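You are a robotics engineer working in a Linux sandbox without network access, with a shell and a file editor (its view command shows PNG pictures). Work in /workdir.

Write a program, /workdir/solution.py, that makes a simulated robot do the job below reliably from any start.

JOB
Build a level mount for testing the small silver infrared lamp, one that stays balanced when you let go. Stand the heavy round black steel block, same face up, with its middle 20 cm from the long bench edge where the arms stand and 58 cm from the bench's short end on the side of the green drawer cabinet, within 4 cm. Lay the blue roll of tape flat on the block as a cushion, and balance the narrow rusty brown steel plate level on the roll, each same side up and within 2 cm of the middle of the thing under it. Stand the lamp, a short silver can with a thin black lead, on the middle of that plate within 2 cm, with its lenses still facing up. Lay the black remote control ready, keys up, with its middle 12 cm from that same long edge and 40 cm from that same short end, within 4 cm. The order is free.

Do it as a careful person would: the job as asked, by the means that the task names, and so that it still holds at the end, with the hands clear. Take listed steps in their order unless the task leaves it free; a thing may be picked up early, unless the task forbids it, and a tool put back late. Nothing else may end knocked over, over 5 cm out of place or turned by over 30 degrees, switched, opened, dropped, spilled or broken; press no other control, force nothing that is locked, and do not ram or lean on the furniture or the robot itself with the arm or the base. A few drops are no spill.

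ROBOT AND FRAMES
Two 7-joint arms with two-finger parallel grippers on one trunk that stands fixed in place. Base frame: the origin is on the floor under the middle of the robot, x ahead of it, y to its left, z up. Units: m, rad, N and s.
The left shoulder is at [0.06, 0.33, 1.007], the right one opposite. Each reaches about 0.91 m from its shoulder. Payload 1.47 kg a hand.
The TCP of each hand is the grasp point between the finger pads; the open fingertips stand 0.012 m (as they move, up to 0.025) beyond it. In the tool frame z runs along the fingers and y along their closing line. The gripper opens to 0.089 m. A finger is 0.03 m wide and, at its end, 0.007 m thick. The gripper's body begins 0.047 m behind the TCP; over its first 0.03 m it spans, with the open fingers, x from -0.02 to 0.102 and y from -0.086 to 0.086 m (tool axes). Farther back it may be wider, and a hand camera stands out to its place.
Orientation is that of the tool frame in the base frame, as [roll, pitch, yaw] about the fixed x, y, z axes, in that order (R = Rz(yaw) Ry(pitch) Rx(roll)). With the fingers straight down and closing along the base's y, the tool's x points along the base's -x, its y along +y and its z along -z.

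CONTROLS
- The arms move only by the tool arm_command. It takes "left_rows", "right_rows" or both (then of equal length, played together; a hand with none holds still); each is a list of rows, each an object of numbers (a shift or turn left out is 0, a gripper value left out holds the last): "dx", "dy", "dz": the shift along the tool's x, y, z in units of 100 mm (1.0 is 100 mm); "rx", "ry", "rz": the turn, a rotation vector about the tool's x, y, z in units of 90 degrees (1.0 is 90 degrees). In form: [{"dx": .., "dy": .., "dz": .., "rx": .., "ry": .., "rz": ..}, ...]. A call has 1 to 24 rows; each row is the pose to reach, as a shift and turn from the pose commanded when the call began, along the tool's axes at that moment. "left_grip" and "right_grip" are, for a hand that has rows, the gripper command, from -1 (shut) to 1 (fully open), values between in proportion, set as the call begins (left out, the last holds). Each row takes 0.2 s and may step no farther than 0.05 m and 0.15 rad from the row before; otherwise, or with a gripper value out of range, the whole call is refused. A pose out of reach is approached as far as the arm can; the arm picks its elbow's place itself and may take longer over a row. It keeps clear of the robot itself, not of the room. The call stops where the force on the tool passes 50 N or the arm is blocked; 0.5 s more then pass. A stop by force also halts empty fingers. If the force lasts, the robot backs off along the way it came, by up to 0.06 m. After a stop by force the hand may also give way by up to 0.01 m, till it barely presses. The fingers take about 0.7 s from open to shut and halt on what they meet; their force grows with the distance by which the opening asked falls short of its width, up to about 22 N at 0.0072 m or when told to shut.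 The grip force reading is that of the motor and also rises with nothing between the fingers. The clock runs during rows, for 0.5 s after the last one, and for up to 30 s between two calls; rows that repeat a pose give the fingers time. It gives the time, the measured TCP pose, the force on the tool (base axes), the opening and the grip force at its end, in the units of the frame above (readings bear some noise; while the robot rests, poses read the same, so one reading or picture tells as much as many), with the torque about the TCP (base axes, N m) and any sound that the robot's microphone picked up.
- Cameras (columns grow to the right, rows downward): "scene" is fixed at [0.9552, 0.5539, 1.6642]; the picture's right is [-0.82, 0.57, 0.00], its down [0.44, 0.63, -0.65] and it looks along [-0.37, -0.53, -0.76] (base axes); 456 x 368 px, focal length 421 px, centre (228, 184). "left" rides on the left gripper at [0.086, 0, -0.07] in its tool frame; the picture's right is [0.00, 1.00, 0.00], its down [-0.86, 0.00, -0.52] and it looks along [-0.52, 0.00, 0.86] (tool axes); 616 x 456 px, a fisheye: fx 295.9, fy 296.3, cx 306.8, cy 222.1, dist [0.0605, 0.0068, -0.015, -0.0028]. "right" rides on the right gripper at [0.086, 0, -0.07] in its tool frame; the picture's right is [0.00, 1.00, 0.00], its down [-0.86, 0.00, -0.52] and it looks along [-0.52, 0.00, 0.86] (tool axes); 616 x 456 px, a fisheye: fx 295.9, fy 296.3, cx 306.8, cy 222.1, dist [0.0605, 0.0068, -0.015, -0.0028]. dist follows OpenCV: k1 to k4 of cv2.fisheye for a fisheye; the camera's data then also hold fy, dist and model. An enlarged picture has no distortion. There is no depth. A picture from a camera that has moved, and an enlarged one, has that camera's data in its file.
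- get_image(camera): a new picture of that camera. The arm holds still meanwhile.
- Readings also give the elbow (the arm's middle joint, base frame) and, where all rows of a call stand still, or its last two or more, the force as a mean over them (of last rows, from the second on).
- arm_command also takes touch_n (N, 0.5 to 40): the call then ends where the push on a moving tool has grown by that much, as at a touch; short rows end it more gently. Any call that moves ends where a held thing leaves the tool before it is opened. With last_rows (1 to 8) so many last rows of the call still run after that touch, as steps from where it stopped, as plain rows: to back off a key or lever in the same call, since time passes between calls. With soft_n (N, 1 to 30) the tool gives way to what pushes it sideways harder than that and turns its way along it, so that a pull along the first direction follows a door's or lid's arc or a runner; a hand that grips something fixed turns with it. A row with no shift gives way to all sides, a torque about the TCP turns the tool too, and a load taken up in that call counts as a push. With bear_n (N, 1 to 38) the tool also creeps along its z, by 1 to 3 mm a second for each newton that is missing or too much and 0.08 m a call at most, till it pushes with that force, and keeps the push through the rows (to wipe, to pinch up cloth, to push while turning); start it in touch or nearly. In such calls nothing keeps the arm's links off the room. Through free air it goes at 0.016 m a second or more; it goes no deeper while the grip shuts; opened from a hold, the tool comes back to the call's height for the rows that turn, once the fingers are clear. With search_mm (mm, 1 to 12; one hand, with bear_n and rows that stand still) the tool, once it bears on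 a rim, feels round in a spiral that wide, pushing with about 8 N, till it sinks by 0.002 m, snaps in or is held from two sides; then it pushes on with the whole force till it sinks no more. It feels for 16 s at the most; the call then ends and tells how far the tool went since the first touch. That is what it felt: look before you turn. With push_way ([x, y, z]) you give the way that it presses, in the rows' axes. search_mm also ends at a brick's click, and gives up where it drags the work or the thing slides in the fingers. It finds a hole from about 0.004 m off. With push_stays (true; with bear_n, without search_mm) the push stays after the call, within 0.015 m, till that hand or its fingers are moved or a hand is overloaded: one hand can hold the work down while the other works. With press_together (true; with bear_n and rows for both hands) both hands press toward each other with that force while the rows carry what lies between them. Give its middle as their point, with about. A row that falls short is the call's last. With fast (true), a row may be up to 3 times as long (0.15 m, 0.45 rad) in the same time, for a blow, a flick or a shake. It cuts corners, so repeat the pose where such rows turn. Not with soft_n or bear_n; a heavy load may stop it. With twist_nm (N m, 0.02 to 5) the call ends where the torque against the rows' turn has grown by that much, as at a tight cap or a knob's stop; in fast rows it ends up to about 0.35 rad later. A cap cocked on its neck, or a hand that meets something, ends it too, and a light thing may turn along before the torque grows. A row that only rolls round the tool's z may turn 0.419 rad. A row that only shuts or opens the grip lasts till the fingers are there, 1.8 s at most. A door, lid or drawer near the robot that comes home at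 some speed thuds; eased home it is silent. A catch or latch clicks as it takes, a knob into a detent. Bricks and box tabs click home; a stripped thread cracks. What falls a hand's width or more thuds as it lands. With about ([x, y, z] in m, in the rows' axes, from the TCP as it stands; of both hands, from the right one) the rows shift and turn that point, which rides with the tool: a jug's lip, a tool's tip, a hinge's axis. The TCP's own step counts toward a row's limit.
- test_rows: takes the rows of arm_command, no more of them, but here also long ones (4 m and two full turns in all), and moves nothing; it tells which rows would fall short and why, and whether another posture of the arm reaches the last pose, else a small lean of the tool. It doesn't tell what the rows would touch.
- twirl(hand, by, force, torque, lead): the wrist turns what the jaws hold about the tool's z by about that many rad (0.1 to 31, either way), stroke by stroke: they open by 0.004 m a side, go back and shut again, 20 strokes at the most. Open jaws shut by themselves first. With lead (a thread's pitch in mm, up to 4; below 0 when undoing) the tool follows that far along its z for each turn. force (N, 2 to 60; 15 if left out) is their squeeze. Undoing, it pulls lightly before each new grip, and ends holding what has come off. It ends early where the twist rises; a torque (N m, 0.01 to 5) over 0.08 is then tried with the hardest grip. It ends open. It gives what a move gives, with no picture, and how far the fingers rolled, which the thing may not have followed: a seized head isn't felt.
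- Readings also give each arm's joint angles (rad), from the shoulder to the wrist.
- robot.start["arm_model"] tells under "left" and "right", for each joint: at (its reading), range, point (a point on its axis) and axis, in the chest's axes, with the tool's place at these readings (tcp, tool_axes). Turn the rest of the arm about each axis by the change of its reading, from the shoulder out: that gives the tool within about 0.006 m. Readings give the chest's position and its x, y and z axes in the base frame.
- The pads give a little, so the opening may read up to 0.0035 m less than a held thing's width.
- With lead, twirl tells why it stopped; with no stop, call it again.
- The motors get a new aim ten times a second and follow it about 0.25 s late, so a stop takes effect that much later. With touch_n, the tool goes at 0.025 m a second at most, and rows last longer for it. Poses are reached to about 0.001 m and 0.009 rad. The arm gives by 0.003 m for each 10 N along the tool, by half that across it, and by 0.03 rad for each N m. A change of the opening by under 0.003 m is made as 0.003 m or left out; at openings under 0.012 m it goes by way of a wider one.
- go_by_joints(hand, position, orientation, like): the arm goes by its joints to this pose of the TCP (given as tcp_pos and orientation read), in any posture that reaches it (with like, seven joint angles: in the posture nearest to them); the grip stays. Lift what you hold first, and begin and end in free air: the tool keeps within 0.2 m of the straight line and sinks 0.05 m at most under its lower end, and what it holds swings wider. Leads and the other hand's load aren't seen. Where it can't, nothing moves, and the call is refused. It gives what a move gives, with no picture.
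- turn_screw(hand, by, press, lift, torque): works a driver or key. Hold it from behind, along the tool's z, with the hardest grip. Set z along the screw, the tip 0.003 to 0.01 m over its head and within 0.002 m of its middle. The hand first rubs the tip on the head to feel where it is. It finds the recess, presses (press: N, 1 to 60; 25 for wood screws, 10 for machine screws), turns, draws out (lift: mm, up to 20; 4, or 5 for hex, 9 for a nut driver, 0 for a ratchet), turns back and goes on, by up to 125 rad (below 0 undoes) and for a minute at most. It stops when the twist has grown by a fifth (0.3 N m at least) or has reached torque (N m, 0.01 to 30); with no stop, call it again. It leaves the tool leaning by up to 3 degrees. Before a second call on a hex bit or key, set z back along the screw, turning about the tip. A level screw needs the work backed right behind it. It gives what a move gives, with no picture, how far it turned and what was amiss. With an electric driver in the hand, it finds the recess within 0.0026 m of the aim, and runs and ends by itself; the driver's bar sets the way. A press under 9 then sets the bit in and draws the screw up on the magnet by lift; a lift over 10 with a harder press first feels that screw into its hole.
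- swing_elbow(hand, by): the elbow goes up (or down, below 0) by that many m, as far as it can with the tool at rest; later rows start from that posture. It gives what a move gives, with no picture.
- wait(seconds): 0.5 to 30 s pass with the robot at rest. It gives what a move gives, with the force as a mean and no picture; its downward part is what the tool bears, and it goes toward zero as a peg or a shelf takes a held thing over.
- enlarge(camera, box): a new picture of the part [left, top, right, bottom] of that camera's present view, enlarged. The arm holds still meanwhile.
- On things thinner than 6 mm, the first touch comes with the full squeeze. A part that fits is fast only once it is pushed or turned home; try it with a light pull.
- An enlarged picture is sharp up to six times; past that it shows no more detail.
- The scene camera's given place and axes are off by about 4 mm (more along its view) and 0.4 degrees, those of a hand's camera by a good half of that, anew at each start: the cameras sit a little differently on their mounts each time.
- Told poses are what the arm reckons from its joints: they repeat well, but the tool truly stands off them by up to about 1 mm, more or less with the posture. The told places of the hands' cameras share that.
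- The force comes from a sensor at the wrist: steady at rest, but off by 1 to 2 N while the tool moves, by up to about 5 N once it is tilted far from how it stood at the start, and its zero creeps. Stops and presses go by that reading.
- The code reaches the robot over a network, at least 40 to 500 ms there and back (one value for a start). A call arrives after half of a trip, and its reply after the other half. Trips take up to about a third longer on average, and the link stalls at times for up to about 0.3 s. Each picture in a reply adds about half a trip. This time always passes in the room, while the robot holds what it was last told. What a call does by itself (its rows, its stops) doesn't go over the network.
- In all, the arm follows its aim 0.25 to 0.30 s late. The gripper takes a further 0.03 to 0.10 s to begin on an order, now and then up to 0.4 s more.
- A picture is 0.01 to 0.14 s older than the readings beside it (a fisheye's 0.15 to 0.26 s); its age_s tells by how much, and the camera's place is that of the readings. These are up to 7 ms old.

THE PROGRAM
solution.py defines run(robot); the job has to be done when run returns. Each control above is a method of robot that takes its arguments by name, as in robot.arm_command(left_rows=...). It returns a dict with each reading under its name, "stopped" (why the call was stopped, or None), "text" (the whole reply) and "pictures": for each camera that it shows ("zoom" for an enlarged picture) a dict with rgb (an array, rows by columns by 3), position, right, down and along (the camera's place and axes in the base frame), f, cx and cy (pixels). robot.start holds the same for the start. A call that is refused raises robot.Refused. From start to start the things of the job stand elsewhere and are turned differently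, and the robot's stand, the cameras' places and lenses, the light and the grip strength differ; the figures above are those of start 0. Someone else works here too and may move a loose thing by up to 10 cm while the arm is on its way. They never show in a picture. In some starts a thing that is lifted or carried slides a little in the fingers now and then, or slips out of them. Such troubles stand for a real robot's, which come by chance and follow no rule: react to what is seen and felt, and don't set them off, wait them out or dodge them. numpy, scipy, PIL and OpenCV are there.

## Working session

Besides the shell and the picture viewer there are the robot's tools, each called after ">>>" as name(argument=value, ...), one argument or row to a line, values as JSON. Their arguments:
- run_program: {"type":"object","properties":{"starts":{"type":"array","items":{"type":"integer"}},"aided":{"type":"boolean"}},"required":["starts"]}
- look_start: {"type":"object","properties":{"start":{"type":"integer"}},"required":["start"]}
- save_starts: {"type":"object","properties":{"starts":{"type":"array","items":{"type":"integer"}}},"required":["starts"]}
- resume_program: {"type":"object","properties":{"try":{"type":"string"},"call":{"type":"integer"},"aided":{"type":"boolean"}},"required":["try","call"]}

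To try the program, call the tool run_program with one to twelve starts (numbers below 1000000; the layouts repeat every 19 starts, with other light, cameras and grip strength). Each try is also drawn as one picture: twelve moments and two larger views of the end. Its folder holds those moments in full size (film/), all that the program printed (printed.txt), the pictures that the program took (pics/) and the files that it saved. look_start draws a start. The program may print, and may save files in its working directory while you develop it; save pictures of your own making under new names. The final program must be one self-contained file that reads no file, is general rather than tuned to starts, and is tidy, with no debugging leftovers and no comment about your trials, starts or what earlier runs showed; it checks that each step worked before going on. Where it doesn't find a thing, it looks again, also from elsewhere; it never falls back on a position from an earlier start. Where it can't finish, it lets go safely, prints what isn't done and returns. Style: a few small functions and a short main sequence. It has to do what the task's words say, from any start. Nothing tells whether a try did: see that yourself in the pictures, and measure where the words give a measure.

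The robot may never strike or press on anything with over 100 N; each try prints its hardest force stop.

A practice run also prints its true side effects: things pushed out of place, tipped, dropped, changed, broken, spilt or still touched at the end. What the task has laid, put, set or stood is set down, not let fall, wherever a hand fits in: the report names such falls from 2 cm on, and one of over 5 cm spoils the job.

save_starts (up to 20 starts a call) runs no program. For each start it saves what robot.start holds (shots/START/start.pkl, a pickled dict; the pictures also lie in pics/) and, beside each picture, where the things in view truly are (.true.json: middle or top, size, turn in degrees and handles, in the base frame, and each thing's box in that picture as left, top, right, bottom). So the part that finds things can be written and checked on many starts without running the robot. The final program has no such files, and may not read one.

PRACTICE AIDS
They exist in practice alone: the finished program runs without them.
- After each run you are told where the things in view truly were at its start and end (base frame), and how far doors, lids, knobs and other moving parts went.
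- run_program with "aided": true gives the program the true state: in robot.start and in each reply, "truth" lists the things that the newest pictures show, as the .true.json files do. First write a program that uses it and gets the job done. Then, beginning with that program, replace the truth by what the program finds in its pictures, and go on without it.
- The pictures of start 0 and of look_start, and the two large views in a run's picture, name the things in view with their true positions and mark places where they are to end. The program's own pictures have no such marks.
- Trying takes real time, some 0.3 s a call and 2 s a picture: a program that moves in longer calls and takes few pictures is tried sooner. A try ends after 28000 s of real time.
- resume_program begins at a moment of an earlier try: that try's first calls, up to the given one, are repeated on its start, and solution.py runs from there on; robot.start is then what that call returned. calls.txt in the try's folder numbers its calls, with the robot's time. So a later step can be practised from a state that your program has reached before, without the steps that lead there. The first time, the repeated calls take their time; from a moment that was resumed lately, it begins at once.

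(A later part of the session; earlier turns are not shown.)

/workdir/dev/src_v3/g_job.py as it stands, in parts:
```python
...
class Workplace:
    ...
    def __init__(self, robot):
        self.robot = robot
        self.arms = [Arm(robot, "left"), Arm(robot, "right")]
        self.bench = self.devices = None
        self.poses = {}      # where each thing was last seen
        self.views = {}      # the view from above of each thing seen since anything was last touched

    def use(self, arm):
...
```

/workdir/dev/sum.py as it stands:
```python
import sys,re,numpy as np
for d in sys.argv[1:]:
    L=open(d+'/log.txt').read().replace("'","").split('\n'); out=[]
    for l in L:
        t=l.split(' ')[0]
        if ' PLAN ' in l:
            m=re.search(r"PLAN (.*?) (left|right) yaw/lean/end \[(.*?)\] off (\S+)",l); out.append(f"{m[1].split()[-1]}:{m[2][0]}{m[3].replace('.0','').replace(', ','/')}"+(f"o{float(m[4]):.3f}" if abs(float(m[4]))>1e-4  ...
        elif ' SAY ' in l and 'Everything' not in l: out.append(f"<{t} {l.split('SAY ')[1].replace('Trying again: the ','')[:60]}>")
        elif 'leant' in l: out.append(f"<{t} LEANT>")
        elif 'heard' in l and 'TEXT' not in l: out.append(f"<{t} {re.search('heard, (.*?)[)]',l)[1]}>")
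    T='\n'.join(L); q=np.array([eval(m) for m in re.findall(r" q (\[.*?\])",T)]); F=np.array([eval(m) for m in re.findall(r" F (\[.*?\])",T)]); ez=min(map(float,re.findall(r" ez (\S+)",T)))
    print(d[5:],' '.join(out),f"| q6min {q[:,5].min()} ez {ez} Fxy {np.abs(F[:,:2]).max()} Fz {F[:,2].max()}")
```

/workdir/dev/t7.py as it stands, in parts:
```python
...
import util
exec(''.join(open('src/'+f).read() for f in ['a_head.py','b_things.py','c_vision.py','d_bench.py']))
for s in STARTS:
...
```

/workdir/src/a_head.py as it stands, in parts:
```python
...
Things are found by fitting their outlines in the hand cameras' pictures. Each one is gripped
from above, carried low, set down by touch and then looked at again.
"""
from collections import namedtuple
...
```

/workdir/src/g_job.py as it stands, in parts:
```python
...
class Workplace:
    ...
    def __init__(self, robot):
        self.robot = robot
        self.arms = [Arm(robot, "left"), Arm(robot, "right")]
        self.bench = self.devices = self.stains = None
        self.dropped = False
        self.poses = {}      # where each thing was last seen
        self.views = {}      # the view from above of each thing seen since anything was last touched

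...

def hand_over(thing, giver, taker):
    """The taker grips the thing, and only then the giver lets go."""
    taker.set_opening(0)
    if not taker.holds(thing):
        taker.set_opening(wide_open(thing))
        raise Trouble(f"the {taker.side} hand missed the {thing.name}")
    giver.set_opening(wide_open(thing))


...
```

>>> run_program(
  starts=[34,20,7],
  aided=true,
)

```text
start 34: the program ran to its end; ended at 251 s after 128 calls; force stops 0; side effects: none; picture: runs/045_start34/film.png
truly, at the start (base frame, m): round steel block middle [0.618, 0.526, 0.877], turned 103.0 degrees; test area top [0.453, 0.339, 0.86], turned -45.0 degrees; insulating tape middle [0.688, 0.474, 0.872], turned 23.0 degrees; rusty steel plate middle [0.387, 0.285, 0.863], turned -45.0 degrees; infrared lamp middle [0.276, 0.668, 0.895], turned -45.0 degrees; remote control middle [0.379, 0.678, 0.866], turned -45.0 degrees; extension plug middle [0.294, 0.457, 0.865], turned 31.0 degrees; marker pen middle [0.628, 0.048, 0.869], turned -42.0 degrees; black power lead middle [0.385, 0.598, 0.88]; small black plug middle [0.376, 0.583, 0.865], turned -117.0 degrees; extension jack middle [0.242, 0.445, 0.866], turned -142.0 degrees; black extension lead middle [0.254, 0.52, 0.863]; plug-in adapter middle [0.439, 0.625, 0.879], turned -45.0 degrees; coupler's grey jack middle [0.645, 0.15, 0.867], turned 135.0 degrees; camera stand middle [0.179, 0.525, 0.893], turned to -0.0 degrees (shut 0.0, open 70.0); coupler's green jack middle [0.695, 0.101, 0.867], turned -45.0 degrees
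truly, at the end (base frame, m): round steel block middle [0.618, 0.526, 0.877], turned 103.0 degrees; test area top [0.453, 0.339, 0.86], turned -45.0 degrees; insulating tape middle [0.688, 0.474, 0.872], turned 23.0 degrees; rusty steel plate middle [0.387, 0.285, 0.863], turned -45.0 degrees; infrared lamp middle [0.276, 0.668, 0.895], turned -45.0 degrees; remote control middle [0.497, 0.317, 0.866], turned -79.0 degrees; extension plug middle [0.294, 0.457, 0.865], turned 31.0 degrees; camera stand middle [0.179, 0.525, 0.893], turned to -0.0 degrees (shut 0.0, open 70.0); extension jack middle [0.242, 0.445, 0.866], turned -142.0 degrees; black extension lead middle [0.254, 0.52, 0.863]; black power lead middle [0.385, 0.598, 0.88]; wing nut middle [0.201, 0.54, 0.873], turned to -0.0 degrees (shut 0.0, open 90.0); small black plug middle [0.376, 0.583, 0.865], turned -117.0 degrees; bullet camera middle [0.18, 0.583, 0.892], turned -59.0 degrees; black power lead middle [0.146, 0.509, 0.869]; black video lead middle [0.143, 0.513, 0.868]
truly, parts that move: camera stand turns from 0 (shut) to 70 (open) degrees: -0 at the start, -0 to -0 on the way, -0 at the end; wing nut turns from 0 (shut) to 90 (open) degrees: -0 at the start, -0 to -0 on the way, -0 at the end; erase button slides from 0 (shut) to 2 (open) mm: -0 at the start, -0 to -0 on the way, -0 at the end; recorder switch turns from -12 (shut) to 12 (open) degrees: -12 at the start, -12 to -12 on the way, -12 at the end; snapshot button slides from 0 (shut) to 2 (open) mm: -0 at the start, -0 to -0 on the way, -0 at the end; record button slides from 0 (shut) to 2 (open) mm: -0 at the start, -0 to -0 on the way, -0 at the end; lamp bracket turns from 0 (shut) to 80 (open) degrees: 0 at the start,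 0 to 0 on the way, 0 at the end; blue down key slides from 0 (shut) to 1 (open) mm: -0 at the start, -0 to -0 on the way, -0 at the end
tilts [0, 5, 0, 0, 0]

start 20: the program ran to its end; ended at 284 s after 131 calls; force stops 0; side effects: none; picture: runs/045_start20/film.png
truly, at the start (base frame, m): round steel block middle [0.592, -0.536, 0.879], turned 48.0 degrees; test area top [0.375, -0.417, 0.86], turned -135.0 degrees; insulating tape middle [0.487, -0.565, 0.873], turned -83.0 degrees; rusty steel plate middle [0.405, -0.438, 0.863], turned -135.0 degrees; infrared lamp middle [0.703, -0.241, 0.895], turned -135.0 degrees; remote control middle [0.714, -0.343, 0.866], turned -135.0 degrees; recorder switch middle [0.369, -0.642, 0.887], turned to -12.0 degrees (shut -12.0, open 12.0); black video test lead middle [0.549, -0.605, 0.874]; erase button middle [0.366, -0.684, 0.911], slid to -0.0 (shut 0.0, open 0.002); pink power jack middle [0.521, -0.095, 0.866], turned 146.0 degrees; camera B2 video jack middle [0.532, -0.086, 0.867], turned 135.0 degrees; camera stand middle [0.56, -0.144, 0.893], turned to -0.0 degrees (shut 0.0, open 70.0); snapshot button middle [0.392, -0.71, 0.911], slid to -0.0 (shut 0.0, open 0.002); extension jack middle [0.48, -0.207, 0.866], turned 128.0 degrees; record button middle [0.417, -0.735, 0.911], slid to -0.0 (shut 0.0, open 0.002); plug-in adapter middle [0.66, -0.404, 0.879], turned -135.0 degrees
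truly, at the end (base frame, m): round steel block middle [0.592, -0.536, 0.879], turned 48.0 degrees; test area top [0.375, -0.417, 0.86], turned -135.0 degrees; insulating tape middle [0.487, -0.565, 0.873], turned -83.0 degrees; rusty steel plate middle [0.405, -0.438, 0.863], turned -135.0 degrees; infrared lamp middle [0.703, -0.241, 0.895], turned -135.0 degrees; remote control middle [0.287, -0.507, 0.866], turned -133.0 degrees; recorder switch middle [0.369, -0.642, 0.887], turned to -12.0 degrees (shut -12.0, open 12.0); erase button middle [0.366, -0.684, 0.911], slid to -0.0 (shut 0.0, open 0.002); snapshot button middle [0.392, -0.71, 0.911], slid to -0.0 (shut 0.0, open 0.002); coupler's grey jack middle [0.186, -0.61, 0.867], turned 45.0 degrees; record button middle [0.417, -0.735, 0.911], slid to -0.0 (shut 0.0, open 0.002); test recorder middle [0.382, -0.757, 0.962], turned 135.0 degrees; video coupler lead middle [0.202, -0.676, 0.863]; black video test lead middle [0.549, -0.605, 0.874]; coupler's green jack middle [0.136, -0.659, 0.867], turned -135.0 degrees; marker pen middle [0.084, -0.593, 0.869], turned -132.0 degrees
truly, parts that move: recorder switch turns from -12 (shut) to 12 (open) degrees: -12 at the start, -12 to -12 on the way, -12 at the end; erase button slides from 0 (shut) to 2 (open) mm: -0 at the start, -0 to -0 on the way, -0 at the end; camera stand turns from 0 (shut) to 70 (open) degrees: -0 at the start, -0 to -0 on the way, -0 at the end; snapshot button slides from 0 (shut) to 2 (open) mm: -0 at the start, -0 to -0 on the way, -0 at the end; record button slides from 0 (shut) to 2 (open) mm: -0 at the start, -0 to -0 on the way, -0 at the end; wing nut turns from 0 (shut) to 90 (open) degrees: -0 at the start, -0 to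 -0 on the way, 0 at the end; lamp bracket turns from 0 (shut) to 80 (open) degrees: 0 at the start, 0 to 0 on the way, 0 at the end; blue down key slides from 0 (shut) to 1 (open) mm: -0 at the start, -0 to -0 on the way, -0 at the end
tilts [5, 6, 0, 0, 0]

start 7: the program ran to its end; ended at 308 s after 158 calls; force stops 0; side effects: none; picture: runs/045_start7/film.png
truly, at the start (base frame, m): round steel block middle [0.738, -0.016, 0.879], turned 108.0 degrees; test area top [0.61, -0.03, 0.86], turned -90.0 degrees; insulating tape middle [0.863, -0.088, 0.872], turned 36.0 degrees; rusty steel plate middle [0.664, -0.096, 0.863], turned -90.0 degrees; infrared lamp middle [0.718, 0.327, 0.895], turned -90.0 degrees; remote control middle [0.797, 0.262, 0.866], turned -90.0 degrees; extension jack middle [0.536, 0.193, 0.866], turned 173.0 degrees; pink power jack middle [0.486, 0.301, 0.866], turned -169.0 degrees; camera stand middle [0.548, 0.294, 0.893], turned to -0.0 degrees (shut 0.0, open 70.0); camera B2 video jack middle [0.487, 0.315, 0.867], turned 180.0 degrees; extension plug middle [0.581, 0.165, 0.865], turned -14.0 degrees; wing nut middle [0.575, 0.289, 0.873], turned to -0.0 degrees (shut 0.0, open 90.0); black extension lead middle [0.597, 0.237, 0.863]; bullet camera middle [0.589, 0.335, 0.892], turned -104.0 degrees; marker pen middle [0.528, -0.36, 0.869], turned -87.0 degrees; coupler's grey jack middle [0.613, -0.3, 0.867], turned 90.0 degrees
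truly, at the end (base frame, m): round steel block middle [0.738, -0.016, 0.879], turned 108.0 degrees; test area top [0.61, -0.03, 0.86], turned -90.0 degrees; insulating tape middle [0.863, -0.088, 0.872], turned 36.0 degrees; rusty steel plate middle [0.664, -0.096, 0.863], turned -90.0 degrees; infrared lamp middle [0.718, 0.327, 0.895], turned -90.0 degrees; remote control middle [0.554, -0.13, 0.866], turned -130.0 degrees; camera stand middle [0.567, 0.419, 0.891], turned to 4.6 degrees (shut 0.0, open 70.0); camera B1 video jack middle [0.54, 0.515, 0.867], turned 67.0 degrees; camera B2 video jack middle [0.487, 0.315, 0.867], turned 180.0 degrees; red power jack middle [0.547, 0.528, 0.867], turned 142.0 degrees; wing nut middle [0.596, 0.411, 0.91], turned to 0.0 degrees (shut 0.0, open 90.0); marker pen middle [0.528, -0.36, 0.869], turned -87.0 degrees; pink power jack middle [0.486, 0.301, 0.866], turned -169.0 degrees; black power lead middle [0.514, 0.306, 0.869]; camera stand middle [0.548, 0.294, 0.893], turned to -0.0 degrees (shut 0.0, open 70.0); bullet camera middle [0.613, 0.454, 0.892], turned -113.0 degrees
truly, parts that move: camera stand turns from 0 (shut) to 70 (open) degrees: -0 at the start, -0 to 4.6 on the way, -0 at the end; wing nut turns from 0 (shut) to 90 (open) degrees: -0 at the start, -0 to -0 on the way, 0 at the end; recorder switch turns from -12 (shut) to 12 (open) degrees: -12 at the start, -12 to -12 on the way, -12 at the end; erase button slides from 0 (shut) to 2 (open) mm: -0 at the start, -0 to -0 on the way, -0 at the end; snapshot button slides from 0 (shut) to 2 (open) mm: -0 at the start, -0 to -0 on the way, -0 at the end; record button slides from 0 (shut) to 2 (open) mm: -0 at the start, -0 to -0 on the way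, -0 at the end; wing nut turns from 0 (shut) to 90 (open) degrees: -0 at the start, -0 to -0 on the way, -0 at the end; wing nut turns from 0 (shut) to 90 (open) degrees: 0 at the start, 0 to 0 on the way, 0 at the end
tilts [5, 5, 0, 0, 0]
```

```bash
cd /workdir && python3 dev/sum.py runs/045* | cut -c1-600; for s in 34 20 7; do grep "UPSIDE\|ROLL" runs/045_start$s/log.txt | sed 's/remote control//' | tr '\n' ';'; echo; done; grep -h "match.*remote control r 0.\(16\|04\) " runs/045*/log.txt | grep "tilt', 1[0-9][0-9]" | awk '{print $11}' | sort -n | tr '\n' ' '
```

```text
045_start20 control:r-44/0/-44o-0.024 control:r-44/0/-43 | q6min -1.2 ez 1.1 Fxy 3.2 Fz 2.5
045_start34 control:l45/0/10o-0.024 control:l11/0/10 | q6min -1.2 ez 1.17 Fxy 3.2 Fz 1.3
045_start7 control:l0/10/-30o-0.024 <51.9 remote control slipped out of the fingers> control:l1/20/-30o-0.012 <173.9 click> <175.2 click> control:l-30/5/-40 | q6min -1.2 ez 1.17 Fxy 2.5 Fz 4.1
26.0 UPSIDE  False 0;67.6 UPSIDE  False 0;84.8 ROLL ;119.7 ROLLED;143.6 UPSIDE  True 180;174.4 UPSIDE  True 180;192.0 ROLL ;227.0 ROLLED;249.0 UPSIDE  False 0;
27.6 UPSIDE  False 0;74.4 UPSIDE  False 0;97.5 ROLL ;136.2 ROLLED;161.8 UPSIDE  True 180;194.9 UPSIDE  True 180;216.7 ROLL ;254.2 ROLLED;281.6 UPSIDE  False 0;
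32.0 UPSIDE  False 0;58.6 UPSIDE  False 0;106.0 UPSIDE  False 0;126.0 ROLL ;160.3 ROLLED;183.8 UPSIDE  True 180;226.8 UPSIDE  True 180;246.4 ROLL ;280.4 ROLLED;304.8 UPSIDE  False 0;
0.24 0.3 0.33 0.36 0.37 0.38 0.7 0.75 0.77 0.78 0.78 0.79 0.81 0.83 0.83 0.84 0.85 0.85 0.85 0.86 0.86 0.86 0.87 0.88 
```

```bash
cd /workdir && python3 - <<'E'
def sub(f,a,b):
    s=open('src/'+f).read(); assert s.count(a)==1,(f,a,s.count(a)); open('src/'+f,'w').write(s.replace(a,b))
sub('a_head.py','''from above, carried low, set down by touch and then looked at again.
''','''from above, carried low, set down by touch and then looked at again. One that slips is found anew,
and turned over with both hands if it has landed upside down.
''')
sub('g_job.py','''def hand_over(thing, giver, taker):''','''# ---------------------------------------------------------------- turning a thing over

def hand_over(thing, giver, taker):''')
sub('g_job.py','''        self.bench = self.devices = self.stains = None
        self.dropped = False
''','''        self.bench = self.devices = None
        self.stains = None       # the plate's pattern as it was first seen
        self.dropped = False     # whether anything has slipped out of the fingers
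''')
sub('g_job.py','''        self.poses = {}      # where''','''        self.poses = {}          # where''')
sub('g_job.py','''        self.views = {}      # the view''','''        self.views = {}          # the view''')
E
./build.sh; awk 'length>120' solution.py; python3 -m pyflakes solution.py 2>&1 | head; grep -n "open(\|pickle\|truth\|TODO\|start [0-9]" solution.py; sed -n '/turning a thing over/,/- the job/p' solution.py; md5sum solution.py
```

```text
1062 solution.py
python3.13: No module named pyflakes
531:def wide_open(thing):
537:    hand = np.vstack(hand_parts(wide_open(thing)))
540:        sweep = np.arange(thing.width / 2, wide_open(thing) / 2 + 0.014, 0.004)
728:    arm.set_opening(wide_open(thing))
743:            arm.set_opening(wide_open(thing))
778:    arm.set_opening(wide_open(thing))
881:        taker.set_opening(wide_open(thing))
883:    giver.set_opening(wide_open(thing))
890:    helper.set_opening(wide_open(thing))
# ---------------------------------------------------------------- turning a thing over

def hand_over(thing, giver, taker):
    """The taker grips the thing, and only then the giver lets go."""
    taker.set_opening(0)
    if not taker.holds(thing):
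        taker.set_opening(wide_open(thing))
        raise Trouble(f"the {taker.side} hand missed the {thing.name}")
    giver.set_opening(wide_open(thing))


def roll_over(thing, arm, helper, middle):
    """The helper takes the near end of the thing that the arm holds out, rolls it over and hands it back."""
    held, facing = arm.tool, helper.bearing(middle)
    at_end, clear = (Tool(middle - np.append(back * heading(facing), 0), facing, np.pi / 2) for back in (0.035, 0.11))
    helper.set_opening(wide_open(thing))
    helper.go(clear)
    way = np.sign(wrap(helper.bearing(helper.elbow) - facing))      # the elbow swings along: over the top, not down
    try:
        helper.go(at_end, 0.04)
        hand_over(thing, arm, helper)
        arm.go(raised(held, 0.05))
        helper.roll(-1, way)
        check_hold(thing, helper)
        arm.go(raised(held, -0.002), 0.04)
        hand_over(thing, helper, arm)
    finally:
        helper.command([{"dz": -0.15 * step} for step in range(1, 6)])
        helper.roll(1, -way)
        helper.park()


def meeting_place(work):
    """A place over the bench, beside the stack, that suits one upright hand and one that reaches across."""
    def misfit(place):
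        return abs(np.sort([distance(place, arm.shoulder) for arm in work.arms]) - (0.48, 0.7)).sum()

    return min((work.bench.spot(0.12, along) for along in (0.25, 0.3, 0.35, 0.4, 0.45, 0.7)), key=misfit)


def turn_over(work, thing, bad_grips):
    """Lays a long thing on a free place and, if it is still seen to be upside down, turns it with both hands."""
    set_aside(work, thing, bad_grips, near=work.bench.spot(*REMOTE_SPOT))
    if work.upside_down(thing):
        pose, place, height = work.poses[thing.name], meeting_place(work), 0.17
        arm, helper = sorted(work.arms, key=lambda arm: distance(place, arm.shoulder))
        yaw = arm.handiest(pose.yaw, pose.xy)
        grip = Grip(work.use(arm), yaw, 0.0, 0.012, yaw)
        work.views.clear()
        carry(thing, arm, raised(take(thing, grip, pose), height), 0.06)
        carry(thing, arm, gripping(thing, place, BENCH_Z + height, helper.bearing(place), 0.0, grip.offset))
        roll_over(thing, arm, helper, np.append(place, BENCH_Z + height + thing.height / 2))
        set_down(thing, grip, pose)


# ---------------------------------------------------------------- the job
dc3db97c22927263ad7b47d80c883156  solution.py
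```

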